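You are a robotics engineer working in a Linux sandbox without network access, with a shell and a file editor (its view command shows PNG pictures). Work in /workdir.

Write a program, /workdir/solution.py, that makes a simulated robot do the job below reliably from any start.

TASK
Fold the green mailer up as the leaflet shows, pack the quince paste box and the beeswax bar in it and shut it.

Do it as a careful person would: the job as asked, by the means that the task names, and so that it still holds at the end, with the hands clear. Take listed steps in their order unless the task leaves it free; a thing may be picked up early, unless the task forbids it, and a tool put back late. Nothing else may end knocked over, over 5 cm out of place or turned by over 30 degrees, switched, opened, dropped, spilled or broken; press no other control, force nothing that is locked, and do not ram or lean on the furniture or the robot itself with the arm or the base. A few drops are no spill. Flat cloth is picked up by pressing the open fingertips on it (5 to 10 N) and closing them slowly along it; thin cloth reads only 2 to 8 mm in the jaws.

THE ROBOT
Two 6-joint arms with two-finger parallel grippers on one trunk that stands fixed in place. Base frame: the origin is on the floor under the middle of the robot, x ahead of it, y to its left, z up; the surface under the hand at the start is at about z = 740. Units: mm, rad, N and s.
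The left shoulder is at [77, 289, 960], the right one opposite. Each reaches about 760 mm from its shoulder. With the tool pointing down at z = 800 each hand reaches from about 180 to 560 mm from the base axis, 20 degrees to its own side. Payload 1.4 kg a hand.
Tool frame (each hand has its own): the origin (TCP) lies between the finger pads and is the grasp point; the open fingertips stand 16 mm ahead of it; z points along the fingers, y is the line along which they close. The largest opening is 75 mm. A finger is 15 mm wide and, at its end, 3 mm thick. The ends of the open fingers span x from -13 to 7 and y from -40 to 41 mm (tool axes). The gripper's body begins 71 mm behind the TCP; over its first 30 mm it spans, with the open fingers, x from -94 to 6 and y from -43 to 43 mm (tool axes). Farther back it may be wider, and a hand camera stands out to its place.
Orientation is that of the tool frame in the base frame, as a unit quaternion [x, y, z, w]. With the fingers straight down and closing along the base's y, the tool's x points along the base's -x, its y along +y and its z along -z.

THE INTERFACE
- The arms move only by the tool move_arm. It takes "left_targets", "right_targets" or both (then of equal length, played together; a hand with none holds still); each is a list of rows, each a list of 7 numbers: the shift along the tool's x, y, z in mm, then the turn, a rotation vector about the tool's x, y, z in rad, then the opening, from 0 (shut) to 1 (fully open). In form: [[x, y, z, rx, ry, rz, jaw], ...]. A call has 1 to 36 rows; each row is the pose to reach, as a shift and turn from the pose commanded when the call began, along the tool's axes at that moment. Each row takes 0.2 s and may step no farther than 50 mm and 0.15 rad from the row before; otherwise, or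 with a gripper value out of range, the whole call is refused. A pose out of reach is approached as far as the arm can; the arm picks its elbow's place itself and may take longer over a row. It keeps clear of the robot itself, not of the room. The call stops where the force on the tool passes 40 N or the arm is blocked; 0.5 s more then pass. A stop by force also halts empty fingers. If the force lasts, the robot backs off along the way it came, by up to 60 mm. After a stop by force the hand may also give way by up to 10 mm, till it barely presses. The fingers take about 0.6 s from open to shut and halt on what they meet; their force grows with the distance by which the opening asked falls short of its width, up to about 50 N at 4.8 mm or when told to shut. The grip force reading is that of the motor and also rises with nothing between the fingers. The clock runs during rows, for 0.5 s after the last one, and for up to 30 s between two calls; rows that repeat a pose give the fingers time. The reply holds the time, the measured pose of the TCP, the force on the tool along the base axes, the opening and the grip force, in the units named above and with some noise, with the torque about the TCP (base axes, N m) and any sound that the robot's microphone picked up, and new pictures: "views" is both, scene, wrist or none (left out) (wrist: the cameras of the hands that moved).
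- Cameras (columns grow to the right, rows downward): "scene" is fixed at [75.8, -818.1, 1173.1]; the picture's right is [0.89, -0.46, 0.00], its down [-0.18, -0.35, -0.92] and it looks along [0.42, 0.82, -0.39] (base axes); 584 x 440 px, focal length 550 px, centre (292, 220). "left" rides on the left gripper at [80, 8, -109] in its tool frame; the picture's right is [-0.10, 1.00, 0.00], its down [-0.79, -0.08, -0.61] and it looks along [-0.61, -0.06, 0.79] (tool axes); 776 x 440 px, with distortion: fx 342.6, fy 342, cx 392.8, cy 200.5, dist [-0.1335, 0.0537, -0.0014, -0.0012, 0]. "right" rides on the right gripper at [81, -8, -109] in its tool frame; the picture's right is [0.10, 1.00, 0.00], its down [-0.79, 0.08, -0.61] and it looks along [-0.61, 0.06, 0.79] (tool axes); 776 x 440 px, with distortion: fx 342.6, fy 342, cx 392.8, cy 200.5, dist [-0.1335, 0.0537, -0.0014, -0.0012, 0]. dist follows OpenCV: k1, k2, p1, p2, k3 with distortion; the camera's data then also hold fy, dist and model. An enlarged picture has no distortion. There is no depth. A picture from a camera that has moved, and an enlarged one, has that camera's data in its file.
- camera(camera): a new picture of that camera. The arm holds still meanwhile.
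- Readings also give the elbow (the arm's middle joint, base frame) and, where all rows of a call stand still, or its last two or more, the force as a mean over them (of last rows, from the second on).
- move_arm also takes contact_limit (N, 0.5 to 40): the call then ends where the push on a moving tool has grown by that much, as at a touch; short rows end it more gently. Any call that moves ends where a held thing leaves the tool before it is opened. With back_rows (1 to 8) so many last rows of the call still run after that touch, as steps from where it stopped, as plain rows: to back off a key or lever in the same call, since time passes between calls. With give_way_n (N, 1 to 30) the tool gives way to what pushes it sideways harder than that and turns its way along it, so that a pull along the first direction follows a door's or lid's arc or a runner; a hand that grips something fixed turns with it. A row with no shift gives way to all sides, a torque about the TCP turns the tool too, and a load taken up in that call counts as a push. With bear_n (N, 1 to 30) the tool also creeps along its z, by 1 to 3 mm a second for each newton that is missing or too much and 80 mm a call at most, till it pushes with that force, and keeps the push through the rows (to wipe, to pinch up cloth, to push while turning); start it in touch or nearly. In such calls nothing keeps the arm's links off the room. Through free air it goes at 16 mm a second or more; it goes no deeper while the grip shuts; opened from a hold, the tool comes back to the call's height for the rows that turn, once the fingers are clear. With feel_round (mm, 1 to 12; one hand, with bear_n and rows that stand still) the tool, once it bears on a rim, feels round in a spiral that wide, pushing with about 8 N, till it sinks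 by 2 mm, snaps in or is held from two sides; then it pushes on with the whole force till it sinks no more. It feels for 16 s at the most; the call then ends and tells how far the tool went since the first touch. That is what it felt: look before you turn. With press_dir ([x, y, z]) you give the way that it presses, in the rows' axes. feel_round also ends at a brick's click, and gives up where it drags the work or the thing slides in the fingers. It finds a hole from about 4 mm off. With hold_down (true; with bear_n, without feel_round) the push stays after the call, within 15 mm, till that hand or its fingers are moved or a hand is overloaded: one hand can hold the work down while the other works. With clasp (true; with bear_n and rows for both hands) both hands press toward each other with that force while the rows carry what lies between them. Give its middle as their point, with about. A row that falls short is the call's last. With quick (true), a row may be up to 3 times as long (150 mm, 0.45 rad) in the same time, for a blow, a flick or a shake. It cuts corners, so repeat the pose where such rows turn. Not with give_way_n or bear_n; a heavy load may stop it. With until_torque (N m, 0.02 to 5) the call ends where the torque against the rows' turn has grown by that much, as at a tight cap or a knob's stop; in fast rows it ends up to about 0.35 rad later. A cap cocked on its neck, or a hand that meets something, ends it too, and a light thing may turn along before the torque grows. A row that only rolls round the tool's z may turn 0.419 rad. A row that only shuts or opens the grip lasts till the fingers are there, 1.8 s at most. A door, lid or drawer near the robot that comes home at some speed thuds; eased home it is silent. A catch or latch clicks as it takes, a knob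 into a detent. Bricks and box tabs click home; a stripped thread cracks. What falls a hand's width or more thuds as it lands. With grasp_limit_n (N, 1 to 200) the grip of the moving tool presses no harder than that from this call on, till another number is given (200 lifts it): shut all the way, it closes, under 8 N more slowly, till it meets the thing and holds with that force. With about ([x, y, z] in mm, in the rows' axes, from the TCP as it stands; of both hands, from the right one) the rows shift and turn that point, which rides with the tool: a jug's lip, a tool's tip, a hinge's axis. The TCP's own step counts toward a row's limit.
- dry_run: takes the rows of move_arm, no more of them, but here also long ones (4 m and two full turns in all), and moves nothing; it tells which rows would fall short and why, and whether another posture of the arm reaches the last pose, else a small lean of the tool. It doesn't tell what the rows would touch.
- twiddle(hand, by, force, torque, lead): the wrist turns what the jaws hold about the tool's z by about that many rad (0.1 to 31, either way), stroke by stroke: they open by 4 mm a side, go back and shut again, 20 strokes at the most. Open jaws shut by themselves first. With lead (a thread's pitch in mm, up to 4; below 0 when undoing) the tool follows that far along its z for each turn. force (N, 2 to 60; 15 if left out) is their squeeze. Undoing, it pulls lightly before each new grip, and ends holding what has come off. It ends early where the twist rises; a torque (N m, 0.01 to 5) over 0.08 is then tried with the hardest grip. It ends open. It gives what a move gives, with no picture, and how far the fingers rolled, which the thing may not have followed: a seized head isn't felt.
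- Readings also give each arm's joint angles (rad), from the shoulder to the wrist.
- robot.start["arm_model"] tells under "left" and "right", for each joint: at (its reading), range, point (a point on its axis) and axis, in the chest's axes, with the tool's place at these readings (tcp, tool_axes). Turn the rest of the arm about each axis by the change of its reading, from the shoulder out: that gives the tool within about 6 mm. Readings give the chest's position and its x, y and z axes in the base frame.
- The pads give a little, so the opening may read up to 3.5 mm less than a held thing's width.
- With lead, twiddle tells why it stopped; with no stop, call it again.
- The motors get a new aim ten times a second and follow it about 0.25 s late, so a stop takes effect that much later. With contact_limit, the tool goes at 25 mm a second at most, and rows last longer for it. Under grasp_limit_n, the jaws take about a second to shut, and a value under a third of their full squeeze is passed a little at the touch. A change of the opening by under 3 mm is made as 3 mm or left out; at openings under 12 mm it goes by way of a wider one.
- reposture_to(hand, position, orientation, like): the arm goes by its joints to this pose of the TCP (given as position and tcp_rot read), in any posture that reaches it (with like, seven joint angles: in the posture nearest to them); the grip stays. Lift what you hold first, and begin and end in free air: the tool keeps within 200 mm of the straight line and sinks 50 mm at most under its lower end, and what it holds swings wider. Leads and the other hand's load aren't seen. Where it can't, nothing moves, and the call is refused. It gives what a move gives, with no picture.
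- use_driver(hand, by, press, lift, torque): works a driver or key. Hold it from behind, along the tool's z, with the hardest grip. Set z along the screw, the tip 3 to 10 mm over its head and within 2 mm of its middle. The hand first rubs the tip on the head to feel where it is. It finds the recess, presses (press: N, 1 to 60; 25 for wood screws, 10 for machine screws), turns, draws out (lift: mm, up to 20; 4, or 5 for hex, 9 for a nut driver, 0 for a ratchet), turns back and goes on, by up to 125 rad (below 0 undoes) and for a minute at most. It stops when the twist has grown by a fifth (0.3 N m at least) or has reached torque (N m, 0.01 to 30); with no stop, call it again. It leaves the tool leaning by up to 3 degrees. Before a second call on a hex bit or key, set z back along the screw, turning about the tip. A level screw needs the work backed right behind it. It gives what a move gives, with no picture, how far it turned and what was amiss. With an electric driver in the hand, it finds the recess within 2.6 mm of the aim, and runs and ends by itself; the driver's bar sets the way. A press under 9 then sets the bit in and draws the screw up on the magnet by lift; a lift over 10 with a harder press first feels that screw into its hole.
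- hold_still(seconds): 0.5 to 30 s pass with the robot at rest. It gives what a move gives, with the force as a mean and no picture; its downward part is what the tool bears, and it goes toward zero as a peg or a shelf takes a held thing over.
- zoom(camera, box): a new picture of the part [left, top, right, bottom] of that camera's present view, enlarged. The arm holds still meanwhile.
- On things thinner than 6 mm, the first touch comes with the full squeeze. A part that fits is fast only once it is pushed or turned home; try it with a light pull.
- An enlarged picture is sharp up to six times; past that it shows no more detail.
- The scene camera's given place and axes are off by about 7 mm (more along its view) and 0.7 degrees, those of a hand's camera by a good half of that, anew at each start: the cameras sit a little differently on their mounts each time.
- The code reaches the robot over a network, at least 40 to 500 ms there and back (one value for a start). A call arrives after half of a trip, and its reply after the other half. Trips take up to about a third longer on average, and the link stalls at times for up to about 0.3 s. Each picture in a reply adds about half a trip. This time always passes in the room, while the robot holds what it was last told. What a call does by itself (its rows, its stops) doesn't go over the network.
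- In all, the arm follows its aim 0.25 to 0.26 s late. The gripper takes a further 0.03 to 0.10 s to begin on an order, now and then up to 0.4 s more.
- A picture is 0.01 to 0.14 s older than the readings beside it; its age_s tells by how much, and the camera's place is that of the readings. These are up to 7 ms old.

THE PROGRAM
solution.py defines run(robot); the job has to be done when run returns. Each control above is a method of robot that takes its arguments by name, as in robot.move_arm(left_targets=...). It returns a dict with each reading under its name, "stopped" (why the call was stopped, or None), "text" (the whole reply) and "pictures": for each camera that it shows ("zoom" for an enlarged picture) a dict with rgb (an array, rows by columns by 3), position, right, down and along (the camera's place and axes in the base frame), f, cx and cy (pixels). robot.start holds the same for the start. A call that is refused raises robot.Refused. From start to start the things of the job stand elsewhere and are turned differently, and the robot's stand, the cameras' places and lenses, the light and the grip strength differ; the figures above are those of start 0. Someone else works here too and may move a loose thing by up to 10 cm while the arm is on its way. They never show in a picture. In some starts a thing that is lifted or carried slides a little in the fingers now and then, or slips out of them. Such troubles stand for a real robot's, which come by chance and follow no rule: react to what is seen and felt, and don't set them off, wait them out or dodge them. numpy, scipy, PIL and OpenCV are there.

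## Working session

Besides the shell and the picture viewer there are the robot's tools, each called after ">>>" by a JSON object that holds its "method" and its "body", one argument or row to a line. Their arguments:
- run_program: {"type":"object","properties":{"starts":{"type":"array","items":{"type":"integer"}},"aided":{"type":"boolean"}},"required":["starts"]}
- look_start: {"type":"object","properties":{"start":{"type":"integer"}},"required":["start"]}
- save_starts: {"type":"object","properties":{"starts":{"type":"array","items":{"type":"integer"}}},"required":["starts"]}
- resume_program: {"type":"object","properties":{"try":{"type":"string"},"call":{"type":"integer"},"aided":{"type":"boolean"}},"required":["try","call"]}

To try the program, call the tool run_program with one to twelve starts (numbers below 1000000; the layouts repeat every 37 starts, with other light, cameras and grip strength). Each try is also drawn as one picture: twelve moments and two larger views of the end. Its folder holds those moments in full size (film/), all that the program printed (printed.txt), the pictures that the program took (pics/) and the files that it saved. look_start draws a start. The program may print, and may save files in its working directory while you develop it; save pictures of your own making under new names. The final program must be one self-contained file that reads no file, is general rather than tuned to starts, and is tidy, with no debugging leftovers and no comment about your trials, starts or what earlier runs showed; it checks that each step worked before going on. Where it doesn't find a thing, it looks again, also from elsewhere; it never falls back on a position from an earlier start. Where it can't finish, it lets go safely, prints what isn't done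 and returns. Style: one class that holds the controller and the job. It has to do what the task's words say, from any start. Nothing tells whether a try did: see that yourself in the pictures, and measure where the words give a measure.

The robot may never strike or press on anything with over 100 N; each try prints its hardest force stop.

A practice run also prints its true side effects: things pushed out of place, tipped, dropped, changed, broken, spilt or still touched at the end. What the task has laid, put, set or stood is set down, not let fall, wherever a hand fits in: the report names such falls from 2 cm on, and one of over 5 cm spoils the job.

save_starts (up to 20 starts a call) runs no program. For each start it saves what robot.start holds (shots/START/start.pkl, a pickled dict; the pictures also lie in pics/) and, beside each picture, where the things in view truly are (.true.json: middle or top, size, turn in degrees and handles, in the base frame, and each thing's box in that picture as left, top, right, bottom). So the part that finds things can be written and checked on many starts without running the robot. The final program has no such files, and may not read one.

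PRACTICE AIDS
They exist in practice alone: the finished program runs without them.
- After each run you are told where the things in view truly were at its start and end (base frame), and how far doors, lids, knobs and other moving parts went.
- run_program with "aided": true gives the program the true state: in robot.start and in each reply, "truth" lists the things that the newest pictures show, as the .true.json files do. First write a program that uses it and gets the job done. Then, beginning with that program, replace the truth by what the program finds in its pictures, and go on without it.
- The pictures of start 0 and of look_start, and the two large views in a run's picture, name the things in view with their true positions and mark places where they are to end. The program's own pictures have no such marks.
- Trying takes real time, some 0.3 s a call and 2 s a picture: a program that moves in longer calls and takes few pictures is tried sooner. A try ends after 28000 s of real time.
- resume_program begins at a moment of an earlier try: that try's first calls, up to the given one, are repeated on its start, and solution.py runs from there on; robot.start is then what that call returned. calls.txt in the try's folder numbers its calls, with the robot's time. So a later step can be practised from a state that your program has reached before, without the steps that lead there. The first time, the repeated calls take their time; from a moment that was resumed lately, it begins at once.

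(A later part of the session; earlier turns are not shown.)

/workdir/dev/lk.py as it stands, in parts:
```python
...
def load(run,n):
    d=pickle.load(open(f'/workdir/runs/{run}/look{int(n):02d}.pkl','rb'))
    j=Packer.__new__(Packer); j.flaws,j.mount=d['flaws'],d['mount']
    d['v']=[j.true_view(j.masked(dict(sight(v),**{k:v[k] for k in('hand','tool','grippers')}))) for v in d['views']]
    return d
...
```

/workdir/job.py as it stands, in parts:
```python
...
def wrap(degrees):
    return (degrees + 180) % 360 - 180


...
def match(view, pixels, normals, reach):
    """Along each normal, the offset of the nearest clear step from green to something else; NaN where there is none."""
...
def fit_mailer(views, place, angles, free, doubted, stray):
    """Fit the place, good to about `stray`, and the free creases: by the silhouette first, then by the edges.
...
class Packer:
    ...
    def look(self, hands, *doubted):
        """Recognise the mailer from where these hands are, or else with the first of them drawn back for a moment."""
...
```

```bash
cd /workdir; sed -n 800,1160p job.py
```

```text
        raise RuntimeError("the flat mailer cannot be made out")

    # ------------------------------------------------------------ the goods

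    def find_good(self, name, views=()):
        """A good's place and yaw: from these views, else from new ones along the table, else from the scene camera."""
        seen = spot_good(views, name)
        for x, apart, tilt in ((320, 330, -12), (380, 450, 0), (335, 220, 0), (300, 420, -20)):
            if not seen:
                self.spread_out(x, 0, apart, 190, 0, tilt)
                seen = spot_good([self.view(hand) for hand in HANDS], name)
        seen = seen or spot_good([sight(self.robot.camera(camera="scene")["pictures"]["scene"])], name)
        if not seen:
            raise RuntimeError(f"the {name} is nowhere to be seen")
        return seen[1:]

    @staticmethod
    def easiest_grip(hand, point, yaw, tilts):
        """The easiest grip across a good: its ease, the fingertips' place, the tool and the way the tool heads."""
        grips = []
        for ahead in (spin(Z, yaw)[:, 0], -spin(Z, yaw)[:, 0]):
            for tilt in tilts:
                for lean in (0, 7, -7):
                    tool = spin(ahead, lean) @ tilted(ahead, tilt)
                    grip = point + Z * (4 + 7 * sin(abs(tilt)) + 24 * sin(abs(lean))) - ahead * tilt / 4.5
                    room = min(slack(hand, tip_at(grip + Z * z, tool)[0], tool) for z in (0, 45))
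                    grips.append((min(room, 0.3) - abs(lean) / 50 - abs(tilt - 15) / 500, grip, tool, ahead))
        return max(grips, key=lambda grip: grip[0])

    def draw(self, hand, point, name, way):
        """Press on a good that cannot be gripped where it lies, and slide it this way."""
        self.land(hand, point + Z * (GOODS[name][2] + 4), tilted(-way, 36), height=100)
        self.shift(hand, way * 150, step=15, bear_n=5)
        self.unload(hand)

    def holds(self, hand, name):
        return abs(self.opening(hand) - GOODS[name][1] - 1) < 7

    def take(self, name, point, yaw, tilts):
        """Grip a good across its width and lift it a little; gives the hand, and the good's middle and heading before."""
        for attempt in range(8):
            hand = HANDS[int(point[1] < 0)]
            ease, grip, tool, ahead = self.easiest_grip(hand, point, yaw, tilts)
            seen = None
            if self.angles and abs(point[1] - self.centre[1]) < 180:
                self.draw(hand, point, name, Y * np.sign(point[1] - self.centre[1]))
            elif ease < -0.12:
                self.draw(hand, point, name, unit(((60, 300 * SIDE[hand], 0) - point) * (1, 1, 0)))
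            else:
                self.travel({hand: tip_at(grip + Z * 50, tool, OPEN)}, 110)
                seen = spot_good([self.view(hand)], name)
            if not seen:
                point, yaw = self.find_good(name)
                continue
            shift, turn = seen[1] - point, wrap(2 * (seen[2] - yaw)) / 2
            clear, point, yaw = seen
            if clear < 0.6 - 0.04 * attempt or np.linalg.norm(shift) > 25 or abs(turn) > 15:
                continue
            self.trace(hand, [(grip + shift + Z * z, spin(Z, turn) @ tool, OPEN) for z in (32, 0)])
            self.move({hand: [(None, None, 0)]}, grasp_limit_n=20)
            self.shift(hand, Z * 16)
            if self.holds(hand, name):
                return hand, point, spin(Z, turn) @ ahead
            self.move({hand: [(self.aim[hand][0] - Z * 12,)] + [(None, None, OPEN)] * 3}, grasp_limit_n=200)
            self.withdraw(hand, 60)
        raise RuntimeError(f"the {name} cannot be gripped")

    def set_down(self, hand, name):
        """Lower a good till it stands, open the fingers and lift them; tells whether the good was still in them."""
        held = self.holds(hand, name)
        if held:
            self.stay([hand], 12, bear_n=3)
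        self.move({hand: [(self.pose(hand)[0], None, GOODS[name][1] + 14)]}, grasp_limit_n=200)
        self.move({hand: [(self.aim[hand][0] + Z * 25,), (self.aim[hand][0] + Z * 70 - X * 15,)]})
        self.sync(hand)
        return held

    def park(self, name, views):
        """Put a good out of the mailer's way, pointing away from the robot."""
        for attempt in range(4):
            hand, point, ahead = self.take(name, *self.find_good(name, views), (0, 10, 20, 30, 40, -10))
            taken = any(place[1] * SIDE[hand] > 0 for place, _ in self.parked.values())
            goal = np.array([self.home[0] + 70 - 110 * taken, 460 * SIDE[hand], TABLE])
            turn = spin(Z, -np.degrees(np.arctan2(ahead[1], ahead[0])))
            position, tool = self.aim[hand]
            self.move({hand: [(goal + turn @ (position - point) + Z * 2, turn @ tool)]}, step=30)
            if self.set_down(hand, name):
                self.parked[name] = goal, 0.0
                return
            views = ()
        raise RuntimeError(f"the {name} keeps slipping")

    # ------------------------------------------------------------ placing the mailer

    def drag_way(self):
        """Places (middle, rotation) on the flat mailer's way home, which keep it from sweeping farther out."""
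        def farthest(middle, yaw):
            return middle[0] + ((OUTLINE - (0, 55)) @ spin(Z, yaw)[0, :2]).max()

        start, goal = self.spot(0, 55), np.r_[self.home[:2], TABLE] + spin(Z, self.home[2]) @ (0, 55, 0)
        turn = wrap(self.home[2] - self.place[2])
        limit = max(farthest(start, self.place[2]), farthest(goal, self.home[2])) + 5
        part = min(1.25, 55 / max(abs(turn), 1))
        way = []
        for t in np.linspace(0, part, 1 + int(max(abs(turn) * part / 5, np.linalg.norm(goal - start) * part / 15, 2))):
            middle, yaw = start + (goal - start) * t, self.place[2] + turn * t
            way.append((middle - X * max(0, farthest(middle, yaw) - limit - 60 * max(0, t - 1)), spin(Z, yaw)))
        return way

    def drag(self):
        """Slide the flat mailer homeward with both hands pressing on it, far apart and within their reach."""
        def inside(points):
            return np.array([cv2.pointPolygonTest(OUTLINE.astype("f"), (u, v), True) for u, v, _ in points])

        def onto(hand, point):
            return tip_at(point, self.eased(hand, *tip_at(point, tilted(X, 10)))[1])

        way = self.drag_way()
        grid = np.array([(u, v, CARD) for u in range(-210, 211, 15) for v in range(-100, 281, 15)
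                         if not (70 < abs(u) < 112 and abs(v) < 60 or abs(u) > 80 and 45 < abs(v) < 77)], float)
        tracks = np.array([middle + (grid - (0, 55, 0)) @ rotation.T for middle, rotation in way])
        slid = grid + 0.3 * (tracks[-1] - tracks[0]) @ way[len(way) // 2][1]
        tracks = tracks[:, (inside(grid) > 20) & (inside(slid) > 12)]
        too_near = np.maximum(0, np.clip(way[0][0][0] - 50, 325, 365) - tracks[..., 0].min(0))
        cost = [np.maximum(0, np.hypot(tracks[..., 0] - 60, tracks[..., 1] - 300 * SIDE[hand]).max(0) - 500) + 2 * too_near
                for hand in HANDS]
        gap = (tracks[:, :, None, 1] - tracks[:, None, :, 1]).min(0)
        total = cost[0][:, None] + cost[1] + np.maximum(0, 170 - gap) - 0.1 * np.minimum(gap, 260)
        paths = {hand: tracks[:, i] + Z * 4 for hand, i in zip(HANDS, np.unravel_index(total.argmin(), total.shape))}
        self.travel({hand: onto(hand, path[0] + Z * 30) for hand, path in paths.items()}, 70)
        self.move({hand: [onto(hand, path[0])] for hand, path in paths.items()})
        self.stay(HANDS, 5, bear_n=8)
        for hand, path in paths.items():
            path[:, 2] = self.tip(hand, aimed=True)[2]
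            paths[hand] = [*path[1:], path[-1] + unit(path[-1] - path[-2]) * (32, 20, 0)]
        self.move({hand: [onto(hand, point) for point in path] for hand, path in paths.items()}, bear_n=8)
        self.unload(*HANDS)

    def lay_out(self):
        """Bring the flat mailer home, with its lid to one side."""
        for attempt in range(8):
            self.spread_out(318 + 25 * (attempt % 2), np.clip(self.spot(0, 60)[1], -60, 60), 135, 195, 0, -11)
            views = [self.view(hand) for hand in HANDS]
            self.put(search_blank(views))
            if self.recognise(views):
                if self.at_home():
                    return
                self.drag()
        raise RuntimeError("the flat mailer cannot be slid into reach")

    def prepare(self):
        views, sure = self.calibrate()
        self.home = np.array([np.clip(self.spot(0, 60)[0], 365, 420), 0, 180 * (abs(self.place[2]) > 90)])
        for name in GOODS:
            self.park(name, views)
        self.lay_out()
        if not sure:
            self.calibrate()

    def lid_hand_first(self):
        """The hand on the lid's side of the mailer, and the other one."""
        return HANDS if self.V[1] > 0 else HANDS[::-1]

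    def pinch_front(self, hand, height=120.0):
        """Take the front wall between the fingers, from the side if the tuck flap hangs over it; tells whether it is there."""
        def grip(z, tilt):
            return self.spot(-SIDE[hand] * (23 + (z - 41) * tan(tilt)), -61, z), tilted(self.U * SIDE[hand], tilt), 50

        before, tilt = self.centre, 55 if self.angles["tuck"] > 30 else 10
        self.travel({hand: tip_at(*grip(90, max(tilt, 30)))}, height)
        self.look(HANDS[::SIDE[hand]])
        if np.linalg.norm(self.centre - before) < 20:
            self.trace(hand, [grip(z, tilt) for z in (72, 41)])
            self.move({hand: [(None, None, 0)]})
        return 1 < self.opening(hand) < 6

    def swing_home(self):
        """Carry the mailer home by its front wall, just clear of the table."""
        hand, other = self.lid_hand_first()
        over_lid = 280 if abs(self.V[1]) > 0.4 else 120
        self.rest(other, height=over_lid - 20)
        if self.pinch_front(hand, over_lid):
            by, turn = np.r_[self.home[:2], TABLE] - self.centre, wrap(self.home[2] - self.place[2])
            held, tool = self.tip(hand) - self.centre, self.pose(hand)[1]
            self.trace(hand, [(self.centre + by * t * t - X * 15 * sin(180 * t) + spin(Z, turn * t) @ held + Z * 3 * (t < 1),
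                               spin(Z, turn * t) @ tool, 0) for t in (0.05, 0.3, 0.55, 0.8, 0.98, 1)], step=25)
            self.put(self.home)
        self.release(hand, 50, 60)

    def bring_home(self):
        for attempt in range(5):
            if self.at_home():
                return
            self.swing_home()
            self.survey()
        raise RuntimeError("the mailer cannot be turned to face the robot")

    def face_robot(self):
        self.home = np.array([np.clip(self.centre[0] + 15, 410, 425), 0, -90])
        self.bring_home()

    def side_pose(self, s):
        """A pose from which a hand sees its side of the mailer."""
        return tip_at(self.spot(205 * s, -50, 100), leaning(-s * self.U, 32, 0))

    def side_look(self, s, *doubted):
        hand = HANDS[s > 0]
        self.move({hand: [self.side_pose(s)] * 3})
        self.sync(hand)
        return self.look([hand], *doubted)

    def steady(self, s, force):
        """Have the hand of the other side press down on the base; gives the free hand and that holder."""
        worker, holder = HANDS[::-s]
        for attempt in range(3):
            tool = leaning(s * self.U, 8, 19)
            self.travel({holder: tip_at(self.spot(-52 * s, -18, 90), tool), worker: self.side_pose(s)}, 110)
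            if self.look([worker, holder]) and self.at_home(1.8):
                self.land(holder, self.spot(-52 * s, -14, CARD), leaning(s * self.U, 8, 19), height=40)
                self.lean_on(holder, force)
                return worker, holder
            self.survey()
            self.bring_home()
        raise RuntimeError("the mailer does not stay in reach")

    # ------------------------------------------------------------ front and back walls

    def pry(self, hand, edge, toward, preload, path, height=60.0):
        """Push a fingertip against the edge of a flat flap and lift the flap by friction, along (ahead, up) points."""
        self.land(hand, edge - toward * 11, leaning(toward, 10, 0), 60, toward, height=height)
        start = self.tip(hand, toward, aimed=True)
        push = [tip_at(start + toward * (11 + preload) * t, leaning(toward, 10 + preload / 3.6 * t, 0), 60, toward)
                for t in np.linspace(0.1, 1, 10) ** 1.5]
        self.move({hand: push}, step=7, bear_n=3)
        start = self.aim[hand][0]
        self.move({hand: [(start + toward * ahead + Z * (up + 5),) for ahead, up in path]}, step=5)
        self.move({hand: [(self.pose(hand)[0] - toward * (25 + path[-1][0]),)]}, step=20)
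        self.sync(hand)

    def scoop(self, hand, by):
        """Slide a fingertip along the table, under an edge that stands a little off it, and raise it."""
        self.shift(hand, by, step=3, bear_n=2)
        self.shift(hand, Z * 11)

    def push_front(self, u, hand, holder):
        """Get under the front wall and push it far over, as card springs back."""
        self.land(hand, self.spot(u, -137), leaning(self.V, 32, 0), 38, self.V, height=30)
        floor = self.local(self.tip(hand, self.V))[2]
        self.scoop(hand, self.V * 42)
        path = []
        for a, jaw in zip((14, 30, 48, 68, 90, 110, 126, 138, 146, 149), [38] * 9 + [0]):
            r, lean = np.interp(a, (14, 42, 72), (60, 56, 47)), np.interp(a, (14, 42, 90, 146), (36, 45, 30, 40))
            point = self.spot(u, -59 - r * cos(a) - 2 * sin(a), floor + r * sin(a) - 4 * min(0, cos(a)))
            path.append((point, leaning(self.V, lean, a / 20), jaw))
        self.trace(hand, path, holder, self.V, step=12)

    def fold_front(self):
        """Fold the front wall over, and leave one hand on it."""
        holder, hand = self.lid_hand_first()
        u, ears = -28 * np.sign(self.U[0]), [("front ear", s) for s in (1, -1)]
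        for attempt in range(5):
            self.travel({holder: tip_at(self.spot(u, 27, 70), leaning(-self.V, 20, 12)),
                         hand: tip_at(self.spot(u, -150, 80), leaning(self.V, 10, 0), 60, self.V)}, 90)
            if not (self.look([hand, holder], "front") and self.at_home(1.8)):
                self.lay_out()
                continue
            self.land(holder, self.spot(u, 27, CARD), leaning(-self.V, 20, 12), height=40)
            self.lean_on(holder, 28)
            if self.angles["front"] < 10:
                self.pry(hand, self.spot(u, -124), self.V, 66 + 3 * attempt, [(0, 0), (0, 24), (3, 30)])
                self.angles["front"] = 6
                self.look([hand], "front")
            self.push_front(u, hand, holder)
            self.withdraw(holder, 70)
            self.angles.update(dict.fromkeys(ears, -35), front=149)
            if self.look([holder], "front", *ears) and self.angles["front"] > 130:
                self.shift(hand, -Z * np.clip(0.8 * (150 - self.angles["front"]), 0, 10))
                return
            self.withdraw(hand, 100)
            self.angles = {}
        raise RuntimeError("the front wall does not come up")

    def get_under_back(self, u, hand, holder):
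        """Lift the lid by its far edge, slide down its outside and get under the back wall; tells whether it lifted."""
        self.pry(hand, self.spot(u, 297), -self.V, 42, [(0, 0), (0, 45), (12, 90), (42, 133)], height=90)
        self.angles["lid"] = 10
        if not self.look([hand], "lid", "tuck") or self.height_of("tuck", u, 297) < 10:
            return False
        tool = leaning(-self.V, 48, 5)
        self.move({hand: [tip_at(self.spot(u, v, z), tool) for v, z in ((335, 90), (325, 14))]})
        self.sync(hand)
        self.trace(hand, [(self.spot(u, v, z), tool, 0) for v, z in (
            (318, 9), (275, 9), (262, 60), (215, 118), (172, 128), (152, 70), (141, 25), (136, 7))], holder)
        self.stay([hand], 3, bear_n=2.5)
        self.scoop(hand, -self.V * 27)
        return True

    def fold_back(self):
        """Fold the back wall over while the other hand holds the front wall down, then let both spring up."""
        hand, holder = self.lid_hand_first()
        u, most = self.local(self.tip(holder))[0], 154
        for attempt in range(5):
            if self.angles.get("back", 0) < 30 and not self.get_under_back(u, hand, holder):
                continue
            arc = [(self.spot(u, 59 + 52 * cos(a) + 4.5 * sin(a), 1.5 + 52 * sin(a) - 3 * cos(a)),
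                    leaning(-self.V, np.interp(a, (60, 146), (48, 38)), 5), 0)
                   for a in (20, 40, 62, 85, 105, 122, 135, 146, most, most)]
            self.trace(hand, arc, holder)
            self.wait(14)
            away = [tip_at(self.spot(u, v, z), arc[0][1]) for v, z in ((130, 45), (200, 70), (200, 70))]
            self.move({hand: [tip_at(*point) for point in arc[6:1:-1]] + away}, step=17)
            self.sync(hand)
            self.angles.update({("back ear", s): -20 for s in (1, -1)}, back=88, lid=-4, tuck=0)
            if self.look([hand, holder], "back") and self.angles["back"] > 84 - attempt:
                break
            most += 3 * (self.angles["back"] > 70)
        else:
            raise RuntimeError("the back wall does not stay up")
        self.withdraw(holder, 110)
        self.angles.update({("front ear", s): -22 for s in (1, -1)}, front=90)
        if self.look([holder, hand], "front") and self.angles["front"] < 70:
            raise RuntimeError("the front wall does not stay up")

    # ------------------------------------------------------------ ears

    def fold_ear(self, s, end, hand, holder):
        """Sweep an ear of the back (end 1) or front (end -1) wall round, nearly flat against that wall."""
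        inward, path = -s * self.U, []
        for a in (-58, -20, 20, 60, 95, 125, 145, 152 + 4 * end):
            if end < 0:
                swing = np.interp(a, (-20, 70, 150), (-55, 0, 5))
                tool = leaning(inward, np.interp(a, (0, 90), (25, 33)), np.interp(a, (20, 90, 150), (0, 12, 5)))
            else:
                swing = np.interp(a, (-20, 60, 135), (0, -40, -68))
                tool = leaning(inward, np.interp(a, (30, 100), (50, 44)), 0)
            r = np.interp(a, (-55, 0), (48, 36))
            path.append((self.spot(s * (95 + r * cos(a)), end * (61 - r * sin(a)), 22), spin(Z, s * swing) @ tool, 0))
        around = [tip_at(self.spot(190 * s, v, z), path[0][1]) for v, z in ((0, 55), (108 * end, 40))]
        self.move({hand: around + [tip_at(*path[0])]})
        self.trace(hand, path[1:], holder, limit=22)
        self.wait(2)
        out = tip_at(self.spot(175 * s, 10 * end, 45), path[2][1])
        self.move({hand: [tip_at(*point) for point in path[-3:2:-1]] + [out]}, step=25)
        self.angles[EARS[end], s] = 88

    def fold_ears(self):
        for s in (1, -1):
            hand, holder = self.steady(s, 24)
            for attempt in range(3):
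                for end, ear in EARS.items():
                    if self.angles[ear, s] < 55:
                        self.fold_ear(s, end, hand, holder)
                self.side_look(s, *((ear, s) for ear in EARS.values()))
                if all(self.angles[ear, s] >= 55 for ear in EARS.values()):
                    break
            else:
                raise RuntimeError("an ear does not stay in")
            self.withdraw(holder, 85)

    def stand_up(self, s, end, hand, holder):
        """Pinch an ear and swing its wall upright, till the ear stands on the base."""
```

```bash
cd /workdir; sed -n 1160,1520p job.py
```

```text
        """Pinch an ear and swing its wall upright, till the ear stands on the base."""
        tool, grip = leaning(-s * self.U, 5, 20), self.spot(96 * s, 38 * end, 42)
        self.travel({hand: tip_at(grip + Z * 45, tool, 40)}, 90)
        self.trace(hand, [(grip + Z * z, tool, 40) for z in (35, 0)], holder)
        self.move({hand: [(None, None, 0)]}, grasp_limit_n=15)
        start = self.tip(hand, aimed=True)
        if self.opening(hand) > 1:
            self.move({hand: [tip_at(start - self.V * end * 20 * t, spin(self.U, 16 * end * t) @ tool)
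                              for t in (0.2, 0.4, 0.6, 0.8, 1, 1, 1, 1)]}, bear_n=7)
        self.release(hand, 40, 55)

    def square_walls(self, s, hand, holder):
        """Stand up the walls that lean out: their ears would be in the side wall's way."""
        for limit in (90, 85, 83):
            walls = [(end, wall) for end, wall in ((-1, "front"), (1, "back")) if self.angles[wall] < limit]
            for end, wall in walls:
                self.stand_up(s, end, hand, holder)
                self.angles[wall] = 88
            if walls:
                self.side_look(s)

    # ------------------------------------------------------------ side walls

    def raise_side(self, s, hand, holder):
        """Lift a side flap and lay the fingers across its top; tells whether they rest on it."""
        inward = -s * self.U
        if self.height_of(("inner", s), 232 * s, 0) < 7:
            self.pry(hand, self.spot(232 * s, -14), inward, 40, [(0, 0), (2, 30), (12, 55), (26, 75)])
            self.angles["outer", s] = 8
            self.look([hand], ("outer", s), ("inner", s))
        self.land(hand, self.spot(246 * s, -14), leaning(inward, 45, 0), force=2.5, height=70)
        if self.opening(hand) > 1.5:
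            self.release(hand, 50, 80)
            return False
        self.scoop(hand, inward * 36)
        path = [(self.spot(s * (98 + 105 * cos(a)), -14, 1 + 105 * sin(a)), leaning(inward, 45, a / 6), 0)
                for a in (15, 35, 55, 75)]
        path += [(self.spot(s * u, -12, z), leaning(inward, lean, 18), 0)
                 for u, z, lean in ((102, 100, 56), (90, 93, 66), (85, 84, 72), (85, 76, 72))]
        self.trace(hand, path, holder, limit=20)
        self.stay([hand], 4, bear_n=5)
        if self.local(self.tip(hand))[2] > 67 and np.linalg.norm(self.drift(holder)) < 30:
            return True
        self.leave_ridge(s, hand)
        return False

    def leave_ridge(self, s, hand):
        self.stay([hand], 8, bear_n=3)
        away = tip_at(self.spot(180 * s, -10, 135), leaning(-s * self.U, 42, 12))
        self.move({hand: [(self.pose(hand)[0] + Z * 60,), away]})
        self.sync(hand)

    def crease_rim(self, s, hand, holder):
        """Press on the side wall's top while the other hand bends the inner wall down: the narrow rim takes the bend."""
        self.lean_on(hand, 22, -Z)
        self.follow(holder)
        path = [(self.spot(s * (92 - 48 * cos(a) - 2 * sin(a)), -8, 69 - 48 * sin(a) + 2 * cos(a)),
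                 leaning(s * self.U, 30, 24), 0) for a in (-10, 20, 40, 55)]
        self.unload(holder, rise=85)
        self.move({holder: [tip_at(self.spot(u * s, -8, 112), path[0][1]) for u in (-10, 42)]})
        self.trace(holder, path, limit=15)
        self.wait(3)
        tool = leaning(s * self.U, 8, 19)
        self.move({holder: [tip_at(*path[2]), tip_at(self.spot(-10 * s, -12, 45), tool),
                            tip_at(self.spot(-54 * s, -14, 8), tool)]})
        self.stay([holder], 5, bear_n=4)
        self.lean_on(holder, 18)
        self.leave_ridge(s, hand)
        self.angles.update({("outer", s): 52, ("rim", s): 55, ("inner", s): 25})
        self.side_look(s, ("outer", s), ("inner", s))

    def roll_side(self, s, hand, holder):
        """Gather the side wall between the open fingers, pinch it shut and press it down; tells whether it bore that."""
        inward = -s * self.U
        path = [(self.spot(s * u, -10, z), leaning(inward, lean, tilt), jaw) for u, z, lean, tilt, jaw in (
            (170, 80, 42, 12, 62), (133, 78, 42, 12, 62), (105, 85, 42, 12, 62), (76, 83, 42, 12, 62), (59, 76, 42, 12, 62),
            (53, 66, 42, 12, 62), (58, 47, 28, 15, 50), (67, 30, 14, 18, 38), (76, 22, 3, 18, 28))]
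        self.move({hand: [tip_at(path[0][0] + Z * z, *path[0][1:], -inward) for z in (45, 0)]})
        self.trace(hand, path[1:], holder, -inward, limit=16, step=15)
        tool = leaning(inward, -7, 18)
        self.move({hand: [tip_at(self.spot(93 * s, -10, 20), tool, 22)]
                   + [tip_at(self.spot(97 * s, -10, z), tool) for z in (20, 21, 22, 22, 22)]})
        self.stay([hand], 6, grasp_limit_n=6)
        self.shift(hand, -Z * 6.5, step=3)
        self.move({hand: [(self.pose(hand)[0], leaning(inward, lean, 18), jaw)
                          for jaw, lean in ((13, -7), (16, -7), (20, -7), (30, -5), (40, 2))]}, grasp_limit_n=200)
        self.withdraw(hand, 70)
        self.move({hand: [tip_at(self.spot(u * s, -10, z), leaning(inward, 66, 18)) for u, z in ((100, 100), (85, 78))]})
        for force in (5, 12, 20):
            self.stay([hand], 5, bear_n=force, hold_down=True)
        height = self.local(self.tip(hand))[2]
        self.leave_ridge(s, hand)
        return height > 57

    def lock_side(self, s, hand, holder, clicks):
        """Roll the inner wall over; tells whether the side wall bears a push and there have been more clicks."""
        for attempt in range(3):
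            if self.roll_side(s, hand, holder) and self.clicks > clicks:
                self.angles.update({("outer", s): 90, ("rim", s): 93, ("inner", s): 86})
                return True
            if not (self.side_look(s) and self.at_home(2.5)):
                break
        return False

    def fold_side(self, s):
        clicks = self.clicks
        for attempt in range(5):
            hand, holder = self.steady(s, 26)
            if s < 0 and self.angles.get(("outer", s), 0) < 5:
                self.square_walls(s, hand, holder)
            locked = self.raise_side(s, hand, holder)
            if locked:
                self.crease_rim(s, hand, holder)
                locked = self.lock_side(s, hand, holder, clicks)
            self.withdraw(holder, 85)
            self.survey(("outer", s), *[("inner", s)] * (not locked))
            if locked and self.angles["outer", s] > 75:
                self.angles["outer", s] = 90
                return
        raise RuntimeError("a side wall does not lock")

    def fold_sides(self):
        for s in (-1, 1):
            self.fold_side(s)
        self.angles.update(front=90, back=90)
        self.loose = ("lid",)

    # ------------------------------------------------------------ packing

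    def contains(self, name, views):
        """Whether these views show a good's colour inside the mailer."""
        for view in views:
            for pixels in patches(view, name)[0]:
                u, v, _ = self.local(np.insert(cast(view, pixels, CARD + GOODS[name][2]), 2, 0, axis=1)).T
                if ((np.abs(u) < 88) & (np.abs(v) < 57)).sum() > 200:
                    return True
        return False

    def seat(self, hand, name, view):
        """How a held good sits: how far its middle is ahead of the fingertips and under them, and how it is pitched."""
        tip, level = self.tip(hand), self.pose(hand)[1] @ spin(Y, PACKING_TILT)
        return fit_good(view, name, patches(view, name)[1], lambda x: (tip + level @ (-x[0], 0, x[1]), level @ spin(Y, x[2])),
                        [np.array([6, 0, pitch]) for pitch in (-20, 0, 20)], (8, 5, 10))[0]

    def carry_in(self, hand, name, u, leeway):
        """Carry a good over the side wall and down to the base, or back to the table if it has slid in the fingers."""
        def held_at(u, v, z):
            return self.spot(u, v, z), leaning(self.U, 0, PACKING_TILT), 0

        beside = -220 * SIDE[hand]
        self.move({hand: [tip_at(*held_at(beside, -10, 24))]}, step=30)
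        for station in (beside, u):
            if self.holds(hand, name):
                self.trace(hand, [held_at(station, -8, 122)], limit=10, step=25)
            if not self.holds(hand, name):
                return
            views = {h: self.view(h) for h in HANDS}
            self.recognise(list(views.values()))
            ahead, under, pitch = self.seat(hand, name, views[hand])
            low = under + 0.7 * abs(pitch) + 26
            if under > 9 * leeway or abs(pitch) > 10 * leeway:
                self.move({hand: [tip_at(*held_at(beside, -10, z)) for z in (122, low)]}, step=25)
                return
        for z in (115, 85, 55, low):
            if self.holds(hand, name):
                self.trace(hand, [held_at(u, 3 - ahead, z)], limit=10, step=25)

    def pack(self, name, u):
        """Set a good down in the mailer, at this distance from its middle."""
        point, yaw = self.parked[name]
        for attempt in range(7):
            hand, *_ = self.take(name, point, yaw, (PACKING_TILT,))
            self.carry_in(hand, name, u, 1 + attempt / 4)
            self.set_down(hand, name)
            self.travel({hand: tip_at(self.spot(u, -35, 105), leaning(self.U, 0, 12), OPEN)}, 100)
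            views = [self.view(hand)] + self.survey()
            if self.contains(name, views):
                return
            point, yaw = self.find_good(name, views)
            if (np.abs(self.local(point)[:2]) < (80, 50)).all():
                return
        raise RuntimeError(f"the {name} does not get into the mailer")

    def pack_goods(self):
        for name, u in zip(GOODS, (-30, 30)):
            self.bring_home()
            self.pack(name, u)

    # ------------------------------------------------------------ the lid

    def on_lid(self, lid, u, along, inside):
        """A point by the lid's angle, its distance along the lid from the hinge, and its distance off the inner face."""
        return self.spot(u, 59 - along * sin(lid) - inside * cos(lid), 66.5 + along * cos(lid) - inside * sin(lid))

    def on_tuck(self, lid, tuck, u, reach):
        """A point on the tuck flap's outside."""
        return self.on_lid(lid, u, 114.5 + reach * cos(tuck) + 2.2 * sin(tuck), reach * sin(tuck) - 2.2 * cos(tuck))

    def wing_tool(self, s, lid):
        """A tool that comes in over a wing from the side, its pads parallel to the lid."""
        up = Z * cos(lid) - self.V * sin(lid)
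        return frame(-s * self.U * cos(38) - up * sin(38), up)

    def bend_tuck(self):
        """Sweep the tuck flap round with the left hand, while the right one holds the lid."""
        self.anchor["right"] = self.tip("right")
        _, v, z = self.local(self.anchor["right"])
        lid, path = np.degrees(np.arctan2(59 - v, z - 66.5)), []
        for tuck in (-35, 0, 14, 26, 38, 55, 78, 95, 108, 108):
            tool = leaning(self.U, 22, np.interp(tuck, (48, 133), (12, 40)))
            path.append((self.on_tuck(lid, tuck, -15, 47) + tool[:, 0] * 7 * np.clip((tuck - 78) / 20, -1, 1), tool, 0))
        self.travel({"left": tip_at(*path[0])}, 270)
        self.trace("left", path[1:], "right", limit=32)
        self.move({"left": [tip_at(*path[5])] + [tip_at(path[3][0] + Z * 30 - self.U * u, path[3][1]) for u in (0, 150)]})

    def crease_tuck(self):
        """Pinch the lid through its flat wing, tip it forward to have the tuck flap bent, and stand it up again."""
        def grip(lid, jaw=0.0, back=0.0):
            tool = self.wing_tool(1, lid)
            return self.on_lid(lid, 58, 78, 0) - tool[:, 2] * back, tool, jaw

        for attempt in range(4):
            self.angles["tuck"] = 0
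            self.survey("lid", "tuck")
            self.bring_home()
            if self.angles["tuck"] > 38:
                return
            self.travel({"right": tip_at(*grip(self.angles["lid"], 60, 125))}, 200)
            self.trace("right", [grip(self.angles["lid"], 60, back) for back in (50, 0)])
            self.move({"right": [(None, None, 0)]})
            if self.opening("right") > 1:
                self.trace("right", [grip(10), grip(22)], limit=10)
                self.stay(["right"], 5, bear_n=6)
                self.angles["lid"] = 22
                self.side_look(-1)
                self.bend_tuck()
                self.trace("right", [grip(8), grip(-8)], limit=10)
                self.angles["lid"] = 0
            self.release("right", 50, 125)
        raise RuntimeError("the tuck flap does not take a crease")

    def fold_wing(self, s, hand, holder, tipped):
        """Sweep a wing round and pinch it against the lid for a moment; tells whether both were between the fingers.

        The push tips the lid forward, so the finger's way is laid out for a lid that gives as far as `tipped`."""
        lid = self.angles["lid"]
        tool = self.wing_tool(s, lid)
        path = [(self.on_lid(lid + part * (tipped - lid), s * (87 + 38 * cos(a) + 2 * sin(a)),
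                             np.interp(a, (70, 125), (47 - tipped / 4, 56)), 38 * sin(a) - 4 * cos(a)), tool, jaw)
                for a, part, jaw in ((-35, 0, 0), (5, 0.5, 12), (27, 1, 36), (48, 1, 50), (70, 0.75, 60),
                                     (95, 0.25, 64), (125, 0, 50), (145, 0, 38))]
        self.travel({hand: tip_at(self.on_lid(lid, 190 * s, 60, -36), tool)}, 160)
        self.trace(hand, path, holder, self.V, limit=20)
        self.follow(holder)
        self.move({hand: [tip_at(self.on_lid(lid, 56 * s, 56, 1.5), tool)] * 4})
        self.wait(0.8)
        pinched = self.opening(hand) > 4.2
        self.move({hand: [(self.pose(hand)[0], None, 20)] * 3})
        self.sync(hand)
        self.trace(hand, [(self.on_lid(lid, u * s, 62, inside), tool, jaw)
                          for u, inside, jaw in ((62, 24, 34), (85, 36, 46), (150, 36, 46))], holder, self.V, limit=10)
        self.sync(hand)
        return pinched

    def fold_wings(self):
        for s in (-1, 1):
            hand, holder = HANDS[::-s]
            for tipped in (19, 30, 8, 38, 22):
                pinched = self.pinch_front(holder)
                if pinched:
                    self.lean_on(holder, 14, -Z)
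                    self.side_look(s)
                    pinched = self.fold_wing(s, hand, holder, tipped)
                if pinched:
                    self.angles["wing", s] = 95
                self.release(holder, 50, 60)
                self.survey()
                self.bring_home()
                if pinched:
                    break
            else:
                raise RuntimeError("a wing of the lid does not fold")

    def astride(self, tilt):
        """A tool whose fingers stand before and behind the lid's front edge."""
        return spin(self.U, tilt) @ tilted(self.U, 25)

    def tuck_in(self, farther):
        """With the right hand on a side wall, curl the tuck flap back, lead it down behind the front wall and press."""
        self.move({"right": [tip_at(self.spot(u, -5, z), leaning(-self.U, 66, 18)) for u, z in ((170, 105), (105, 90), (93, 76))]})
        self.stay(["right"], 4, bear_n=5)
        self.lean_on("right", 18, -Z)
        self.side_look(-1, "lid", "tuck")
        lid, tuck = self.angles["lid"], self.angles["tuck"]
        steps = [(lid, tuck - 22, 14 - lid / 5, 75)]
        steps += [step for step in ((8, 55, 10, 75), (26, 60, 5, 75), (40, 70, 3, 75)) if step[0] >= min(lid, 40)]
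        steps += [(44, 88, 3, 68), (45, 102, 6, 60)] + [(45, 110 + farther, 9, 54)] * 2
        path = [(self.on_tuck(lid, tuck, 10, 40), self.astride(tilt), jaw) for lid, tuck, tilt, jaw in steps]
        self.travel({"left": tip_at(path[0][0] + Z * 15, *path[0][1:], self.V)}, self.height_of("tuck", 0, 297) + 40)
        self.trace("left", path[:-4], "right", self.V, limit=22)
        self.trace("left", path[-4:], "right", self.V, limit=32)
        for v, z, tilt, facing, limit in ((farther - 47, 95, 13, 1, 14), (farther - 50, 82, 15, 1, 16),
                                          (-52, 72, 16, 1, 16), (-8, 87, 8, -1, 5), (-28, 89, 0, -1, 8)):
            self.trace("left", [(self.spot(10, v, z), self.astride(tilt), 54)], "right", facing * self.V, limit, 12)
        self.stay(["right"], 8, bear_n=3)
        position = self.pose("right")[0]
        self.move({"right": [(position + Z * 12,), (position + Z * 50 + self.U * 90,)]})
        self.sync("right")
        self.stay(["left"], 10, bear_n=8)

    def shut(self):
        """Shut the lid, hold it till its crease has set, and see that it stays."""
        for attempt in range(5):
            if self.angles["lid"] < 68:
                self.tuck_in(3 * attempt)
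            else:
                self.land("left", self.spot(0, -32, self.height_of("lid", 0, 215) + 5), tilted(self.U, 15), height=130)
            self.stay(["left"], 10, bear_n=16)
            self.wait(12 + 4 * attempt)
            self.unload("left")
            self.wait(6)
            self.angles.update(lid=90, tuck=88)
            self.survey("lid", "tuck")
            if self.angles["lid"] > 82:
                return
        raise RuntimeError("the lid does not stay shut")

    # ------------------------------------------------------------ the job

    def let_go(self):
        """Open the fingers of both hands a little and take the hands clear."""
        for hand in HANDS:
            self.sync(hand)
            self.move({hand: [(None, None, min(OPEN, self.opening(hand) + 15))] * 2}, grasp_limit_n=200)
            self.withdraw(hand, 90)
        self.rest(*HANDS, height=200)

    def steps(self):
        return [("clear a place for the mailer", self.prepare), ("fold the front wall", self.fold_front),
                ("fold the back wall", self.fold_back), ("turn the mailer", self.face_robot),
                ("fold the ears", self.fold_ears), ("fold the side walls", self.fold_sides),
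                ("pack the goods", self.pack_goods), ("crease the tuck flap", self.crease_tuck),
                ("fold the wings", self.fold_wings), ("shut the lid", self.shut)]

    def work(self, steps):
        for number, (_, step) in enumerate(steps):
            try:
                step()
            except (RuntimeError, self.robot.Refused) as trouble:
                self.let_go()
                print(f"Stopped, as {trouble}. Not done: {', '.join(what for what, _ in steps[number:])}.")
                return
        self.rest(*HANDS)
        print("The mailer is folded, packed and shut.")


def run(robot):
    packer = Packer(robot)
    packer.work(packer.steps())
```

```bash
cd /workdir; cat dev/lk.py; cat dev/watch.py; ls runs | tail -15
```

```text
"""lk.py run n [n ...]: overlays of the tracker's result (yellow) and the truth (magenta) on the looks"""
import sys,pickle,numpy as np,cv2
sys.path.insert(0,'/workdir')
from job import *
from PIL import Image
def load(run,n):
    d=pickle.load(open(f'/workdir/runs/{run}/look{int(n):02d}.pkl','rb'))
    j=Packer.__new__(Packer); j.flaws,j.mount=d['flaws'],d['mount']
    d['v']=[j.true_view(j.masked(dict(sight(v),**{k:v[k] for k in('hand','tool','grippers')}))) for v in d['views']]
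    return d
def draw(im,v,place,ang,col):
    P=folded(place,ang); px=project(v,carried(P,PANEL,BORDER+Z*1.5))
    for p in px[np.isfinite(px[:,0])]:
        if abs(p).max()<3000: cv2.circle(im,(int(p[0]),int(p[1])),1,col,-1)
if __name__=='__main__':
    out=[]
    for n in sys.argv[2:]:
        d=load(sys.argv[1],n)
        for v in d['v']:
            im=np.ascontiguousarray(v['rgb']).copy()
            if 'truth' in d: draw(im,v,d['truth'],d['angles'],(255,0,255))
            draw(im,v,*d['after'],(255,255,0)); cv2.putText(im,f"{n} {v['hand']}",(5,20),0,0.7,(255,255,255),2); out.append(im)
    if len(out)%2: out.append(out[0]*0)
    W=np.vstack([np.hstack(out[i:i+2]) for i in range(0,len(out),2)]); Image.fromarray(W).save('/workdir/pics/m.png')
import sys,os,time,pickle,traceback,numpy as np
sys.path.insert(0,'/workdir')
import job
from job import *
np.set_printoptions(precision=1,suppress=True,linewidth=170)
I=lambda x: np.round(x).astype(int).tolist()
N={'front wall':'front','back wall':'back','lid':'lid','tuck flap':'tuck'}
for w,sg in (('left',-1),('right',1)):
    for a,b in (('front ear','front ear'),('back ear','back ear'),('lid wing','wing'),('outer wall','outer'),('wall top','rim'),('inner wall','inner')): N[w+' '+a]=(b,sg)
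def nm(n): return n if isinstance(n,str) else 'LR'[n[1]>0]+{'front ear':'fe','back ear':'be','wing':'w','outer':'o','rim':'r','inner':'i'}[n[0]]
KEEP='flaws mount aim jaw pressing anchor clicks place home centre axes U V angles loose parked gauge'.split()
class Watch(Packer):
    gauge=(0,np.zeros(3)); count=0; scene=None; rescue=False; last={}; quiet=False
    def __init__(s,robot,resume=None):
        sys.stdout=open('log.txt','w',buffering=1); s.truth={}; s.calls=0
        class R:
            Refused=robot.Refused
            def __getattr__(_,k):
                f=getattr(robot,k)
                if not callable(f): return f
                def g(**kw):
                    s.calls+=1
                    try: r=f(**kw)
                    except robot.Refused as e: print('  !! REFUSED',str(e)[:200]); raise
                    s.absorb(r)
                    if k=='move_arm':
                        ex=[l[:150] for l in r['text'].split('\n') if l and not l.startswith(('left_','right_','time','chest','left joints allow','right joints allow','stops so far')) and 'changed by as much' not in l]
                        if ex: print('  !!',s.calls,r['time'],ex)
                    return r
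                return g
        r=R(); st=robot.start; s.absorb(st)
        if resume:
            d=pickle.load(open(f'/workdir/runs/{resume[0]}/at{resume[1]}.pkl','rb')); s.calls=resume[1]
            r.start={**r.hold_still(seconds=0.5)}
        super().__init__(r)
        if resume: s.__dict__.update(d)
        s.scene=s.scene or st.get('pictures',{}).get('scene')
    def absorb(s,r):
        for t in r.get('truth',[]) or []: s.truth[t['name'].replace('green mailer ','')]=t
    def mark(s,tag):
        print(f'==== {tag} call {s.calls} t {s.state["time"]} {time.strftime("%H:%M:%S")}')
        pickle.dump({**{k:getattr(s,k) for k in KEEP},'scene':s.scene and {k:v for k,v in s.scene.items() if k!='rgb'}},open(f'at{s.calls}.pkl','wb'))
    def mine(s,t): return np.r_[(spin(Z,s.gauge[0])@np.array(t['centre'])+s.gauge[1])[:2],t['yaw']+s.gauge[0]]
    def true_angles(s): return {N[k]:t['now'] for k,t in s.truth.items() if k in N}
    def fit_arms(s,shots):
        r=super().fit_arms(shots); print('calib',np.round(r,2).tolist(),s.mount,s.flaws,s.place)
        if s.truth:
            t=s.truth['green mailer']; d=wrap(s.place[2]-t['yaw']); s.gauge=(d,s.centre-spin(Z,d)@np.array(t['centre'])); print('gauge',s.gauge)
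        return r
    def snap(s,h):
        v=super().snap(h); v['raw']={k:x for k,x in v.items() if k not in('green','excess','wood')}; return v
    def changes(s):
        a=s.true_angles(); d={nm(k):round(v) for k,v in a.items() if abs(v-s.last.get(k,0))>=1.5}; s.last={**s.last,**{k:v for k,v in a.items() if nm(k) in d}}
        return ' '.join(f'{k}={v}' for k,v in d.items())
    def recognise(s,views,*doubted):
        before=s.place,dict(s.angles); fits=[]; f0=job.fit_mailer
        job.fit_mailer=lambda *a: fits.append(f0(*a)) or fits[-1]
        ok=super().recognise(views,*doubted); job.fit_mailer=f0; s.count+=1
        d=dict(views=[v['raw'] for v in views],flaws=s.flaws,mount=s.mount,before=before,doubted=doubted,after=(s.place,dict(s.angles)),tag=sys._getframe(2).f_code.co_name)
        line=f"  look{s.count:02d} {'+'.join(v['hand'][0] for v in views)} {[round(float(f[0]),2) for f in fits]} {I(s.place)}"
        if s.truth:
            T,A=s.mine(s.truth['green mailer']),s.true_angles(); d.update(truth=T,angles=A); e=s.place-T; e[2]=wrap(e[2])
            line+=f' err {I(e)} '+' '.join(f"{nm(k)}={s.angles.get(k,0):.0f}({A.get(k,0):.0f})" for k in fits[0][2])+' | '+s.changes()
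            if np.linalg.norm(e[:2])>10 or abs(e[2])>4 or not ok: line+='  ** BAD'
        else: line+=' '+' '.join(f"{nm(k)}={s.angles.get(k,0):.0f}" for k in fits[0][2])
        print(line); pickle.dump(d,open('look%02d.pkl'%s.count,'wb'))
        return ok
    def zoom(s,tag='',size=520,P=None):
        if s.centre is None or not s.truth: return
        c=s.scene; P=s.spot(0,20,70) if P is None else P
        d=np.array(P)-c['position']; z=d@c['along']; u=c['cx']+c['f']*(d@c['right'])/z; v=c['cy']+c['f']*(d@c['down'])/z
        w=min(c['f']*size/z/2,291); h=w*440/584; u=np.clip(u,w,584-w); v=np.clip(v,h,440-h)
        s.robot.zoom(camera='scene',box=[int(u-w),int(v-h),int(u+w),int(v+h)])
        t=s.truth['green mailer']; e=s.place-s.mine(t); e[2]=wrap(e[2])
        print(f"  #{s.calls} {tag} off {I(e)} tilt {t['tilt']}",s.changes())
    def show(s,tag,h,facing=None):
        if s.centre is None: return
        a=s.local(s.tip(h,facing,True)); m=s.local(s.tip(h,facing))
        print(' ',tag,h[0],I(m),'lag',I(a-m),'F',I(np.array(s.state[h+'_contact_force'])@s.axes),'open',s.opening(h))
    def trace(s,hand,path,holder=None,facing=None,*a,**k):
        for p in path:
            super().trace(hand,[p],holder,facing,*a,**k)
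            drift=(s.tip(holder)-s.anchor[holder])*(1,1,0) if holder else 0
            m=s.local(s.tip(hand,facing)); F=lambda h:I(np.array(s.state[h+'_contact_force'])@s.axes)
            print('    at',I(m),'err',I(m-s.local(p[0]+drift)),'lag',I(s.local(s.tip(hand,facing,True))-m),'F',F(hand),*(('holder',I(s.local(s.tip(holder))),F(holder)) if holder else ()))
        if s.ZOOM_TRACE & {sys._getframe(1).f_code.co_name}: s.zoom('traced')
    ZOOM_TRACE={'push_front','fold_back','roll_side','fold_wing','tuck_in'}
    def move(s,ways,*a,**k):
        r=super().move(ways,*a,**k); who=sys._getframe(1).f_code.co_name
        if who in('stay','shift'): who=sys._getframe(2).f_code.co_name
        for h,w in ways.items():
            if 'bear_n' in k and who not in('lean_on','<genexpr>') and who!='land' or len(w[-1])>2 and w[-1][2]==0 and 0.9<s.opening(h)<60 and who not in('travel','trace'): s.show(who,h)
        return r
    def lean_on(s,h,*a):
        super().lean_on(h,*a); s.show('lean',h)
    def take(s,name,*a):
        r=super().take(name,*a); print('  took',name,r[0],r[1],'truth',s.mine(s.truth[name]) if name in s.truth else '',s.opening(r[0])); return r
    def seat(s,h,name,v):
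        r=super().seat(h,name,v); t=s.truth.get(name); print('  seat',r,*((s.local(np.r_[s.mine(t)[:2],t['centre'][2]])-s.local(s.tip(h)),t['tilt']) if t else ())); return r
    def travel(s,goals,height):
        c=s.calls; super().travel(goals,height)
        off={h:(round(np.linalg.norm(s.aim[h][0]-g[0])),round(np.degrees(Rotation.from_matrix(s.aim[h][1].T@g[1]).magnitude()))) for h,g in goals.items()}
        if s.calls>c+1 or any(a>15 or b>6 for a,b in off.values()): print('  !! travel',sys._getframe(1).f_code.co_name,s.calls-c,off)
    def contains(s,name,views):
        r=super().contains(name,views); t=s.truth.get(name)
        print('  contains',r,*((s.local(np.r_[s.mine(t)[:2],t['centre'][2]]),t['tilt'],t['yaw']) if t else ())); return r
def _wrap(name,zoom):
    def f(s,*a,**k):
        s.mark(name+' '+' '.join(str(x) for x in a if isinstance(x,(int,str))))
        r=getattr(Packer,name)(s,*a,**k)
        if zoom: s.zoom(name)
        return r
    setattr(Watch,name,f)
for n in 'prepare park lay_out drag fold_front fold_back face_robot swing_home fold_ears steady fold_ear stand_up fold_sides fold_side crease_rim roll_side pack_goods pack fold_wings crease_tuck bend_tuck shut draw carry_in'.split(): _wrap(n,False)
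for n in 'raise_side fold_wing tuck_in'.split(): _wrap(n,True)
def go(robot,resume=None,first=None,last=None):
    j=Watch(robot,resume); steps=j.steps(); names=[getattr(f,'__name__') for _,f in Packer.steps(Packer.__new__(Packer))]
    j.work(steps[names.index(first) if first else 0:names.index(last)+1 if last else None]); j.zoom('end')
    return j
074_start42
074_start7
074_start9
075_start16
075_start17
075_start37
075_start38
075_start41
075_start43
075_start45
075_start47
075_start48
075_start50
075_start53
075_start7
```

```bash
cd /workdir; cat > dev/t_one.py <<'EOF'
"""looks with two views that scored low: what each view alone gives"""
import sys,glob,re,os
sys.path.insert(0,'/workdir/dev')
from lk import *
for run in sorted(glob.glob('/workdir/runs/07[45]_*')):
    run=os.path.basename(run)
    for l in open(f'/workdir/runs/{run}/log.txt'):
        m=re.match(r'  look(\d+) (\S+) \[([^\]]*)\]',l)
        if not m or '+' not in m[2]: continue
        sc=max(map(float,m[3].split(',')))
        if sc>0.56: continue
        d=load(run,m[1]); place,ang=d['before']
        free=[n for n in ('front','back','lid') if n in ang]
        out=[]
        for v in d['v']:
            f=fit_mailer([v],place,ang,list(dict.fromkeys(free+list(d['doubted']))),d['doubted'],12)
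            e=f[1]-d['truth']; e[2]=wrap(e[2]); out.append((v['hand'][0],round(float(f[0]),2),np.round(e).astype(int).tolist()))
        print(run,m[1],d['tag'],sc,out,flush=True)
EOF
timeout 550 python3 dev/t_one.py
```

```text
074_start12 27 f 0.54 [('l', 0.72, [6, 0, 1]), ('r', 0.68, [1, -6, 0])]
074_start14 08 fold_back 0.56 [('l', 0.8, [3, 7, 0]), ('r', 0.44, [-5, 0, 0])]
074_start14 26 pinch_front 0.56 [('r', 0.65, [-3, -1, 1]), ('l', 0.9, [3, 5, 0])]
074_start17 10 pinch_front 0.54 [('l', 0.57, [3, 1, 1]), ('r', 0.87, [3, -7, 0])]
074_start17 25 pack_goods 0.51 [('l', 0.47, [-2, -12, 1]), ('r', 0.76, [6, -9, -2])]
074_start17 37 pinch_front 0.48 [('r', 0.29, [1, -20, 2]), ('l', 0.75, [3, 0, 0])]
074_start17 49 pinch_front 0.54 [('r', 0.16, [-4, -21, 1]), ('l', 0.82, [2, 1, 0])]
074_start17 60 fold_wings 0.51 [('l', 0.53, [-2, -13, 0]), ('r', 0.39, [2, -21, -1])]
074_start17 65 pinch_front 0.5 [('l', 0.63, [-2, -1, 1]), ('r', 0.64, [4, -6, 1])]
074_start17 67 fold_wings 0.53 [('l', 0.72, [2, 0, 1]), ('r', 0.39, [2, -21, -1])]
074_start2 09 pinch_front 0.55 [('r', 0.56, [-1, -1, -1]), ('l', 0.82, [1, 6, 0])]
074_start9 10 pinch_front 0.51 [('r', 0.51, [5, 0, 0]), ('l', 0.83, [-1, 5, 1])]
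075_start16 10 pinch_front 0.54 [('r', 0.34, [-6, 2, 0]), ('l', 0.86, [11, 7, 0])]
075_start16 14 steady 0.51 [('l', 0.69, [2, 5, -1]), ('r', 0.84, [-3, 0, 0])]
075_start16 16 steady 0.41 [('l', 0.76, [3, 7, -1]), ('r', 0.67, [-4, 1, 0])]
075_start16 17 steady 0.47 [('l', 0.78, [2, 7, -1]), ('r', 0.67, [-4, 1, 0])]
075_start16 19 steady 0.52 [('l', 0.77, [2, 5, -1]), ('r', 0.78, [-2, 0, 0])]
075_start16 34 f 0.53 [('l', 0.82, [4, 4, 0]), ('r', 0.7, [-1, -2, 1])]
075_start17 10 pinch_front 0.53 [('l', 0.56, [1, 0, 1]), ('r', 0.87, [4, -7, 1])]
075_start37 24 pinch_front 0.55 [('r', 0.85, [-5, 1, 0]), ('l', 0.91, [3, 3, 0])]
075_start47 09 pinch_front 0.55 [('l', 0.54, [-4, -3, 1]), ('r', 0.92, [-2, -6, -1])]
075_start50 39 pinch_front 0.49 [('l', 0.92, [-2, -3, 0]), ('r', 0.91, [4, 1, 0])]
```

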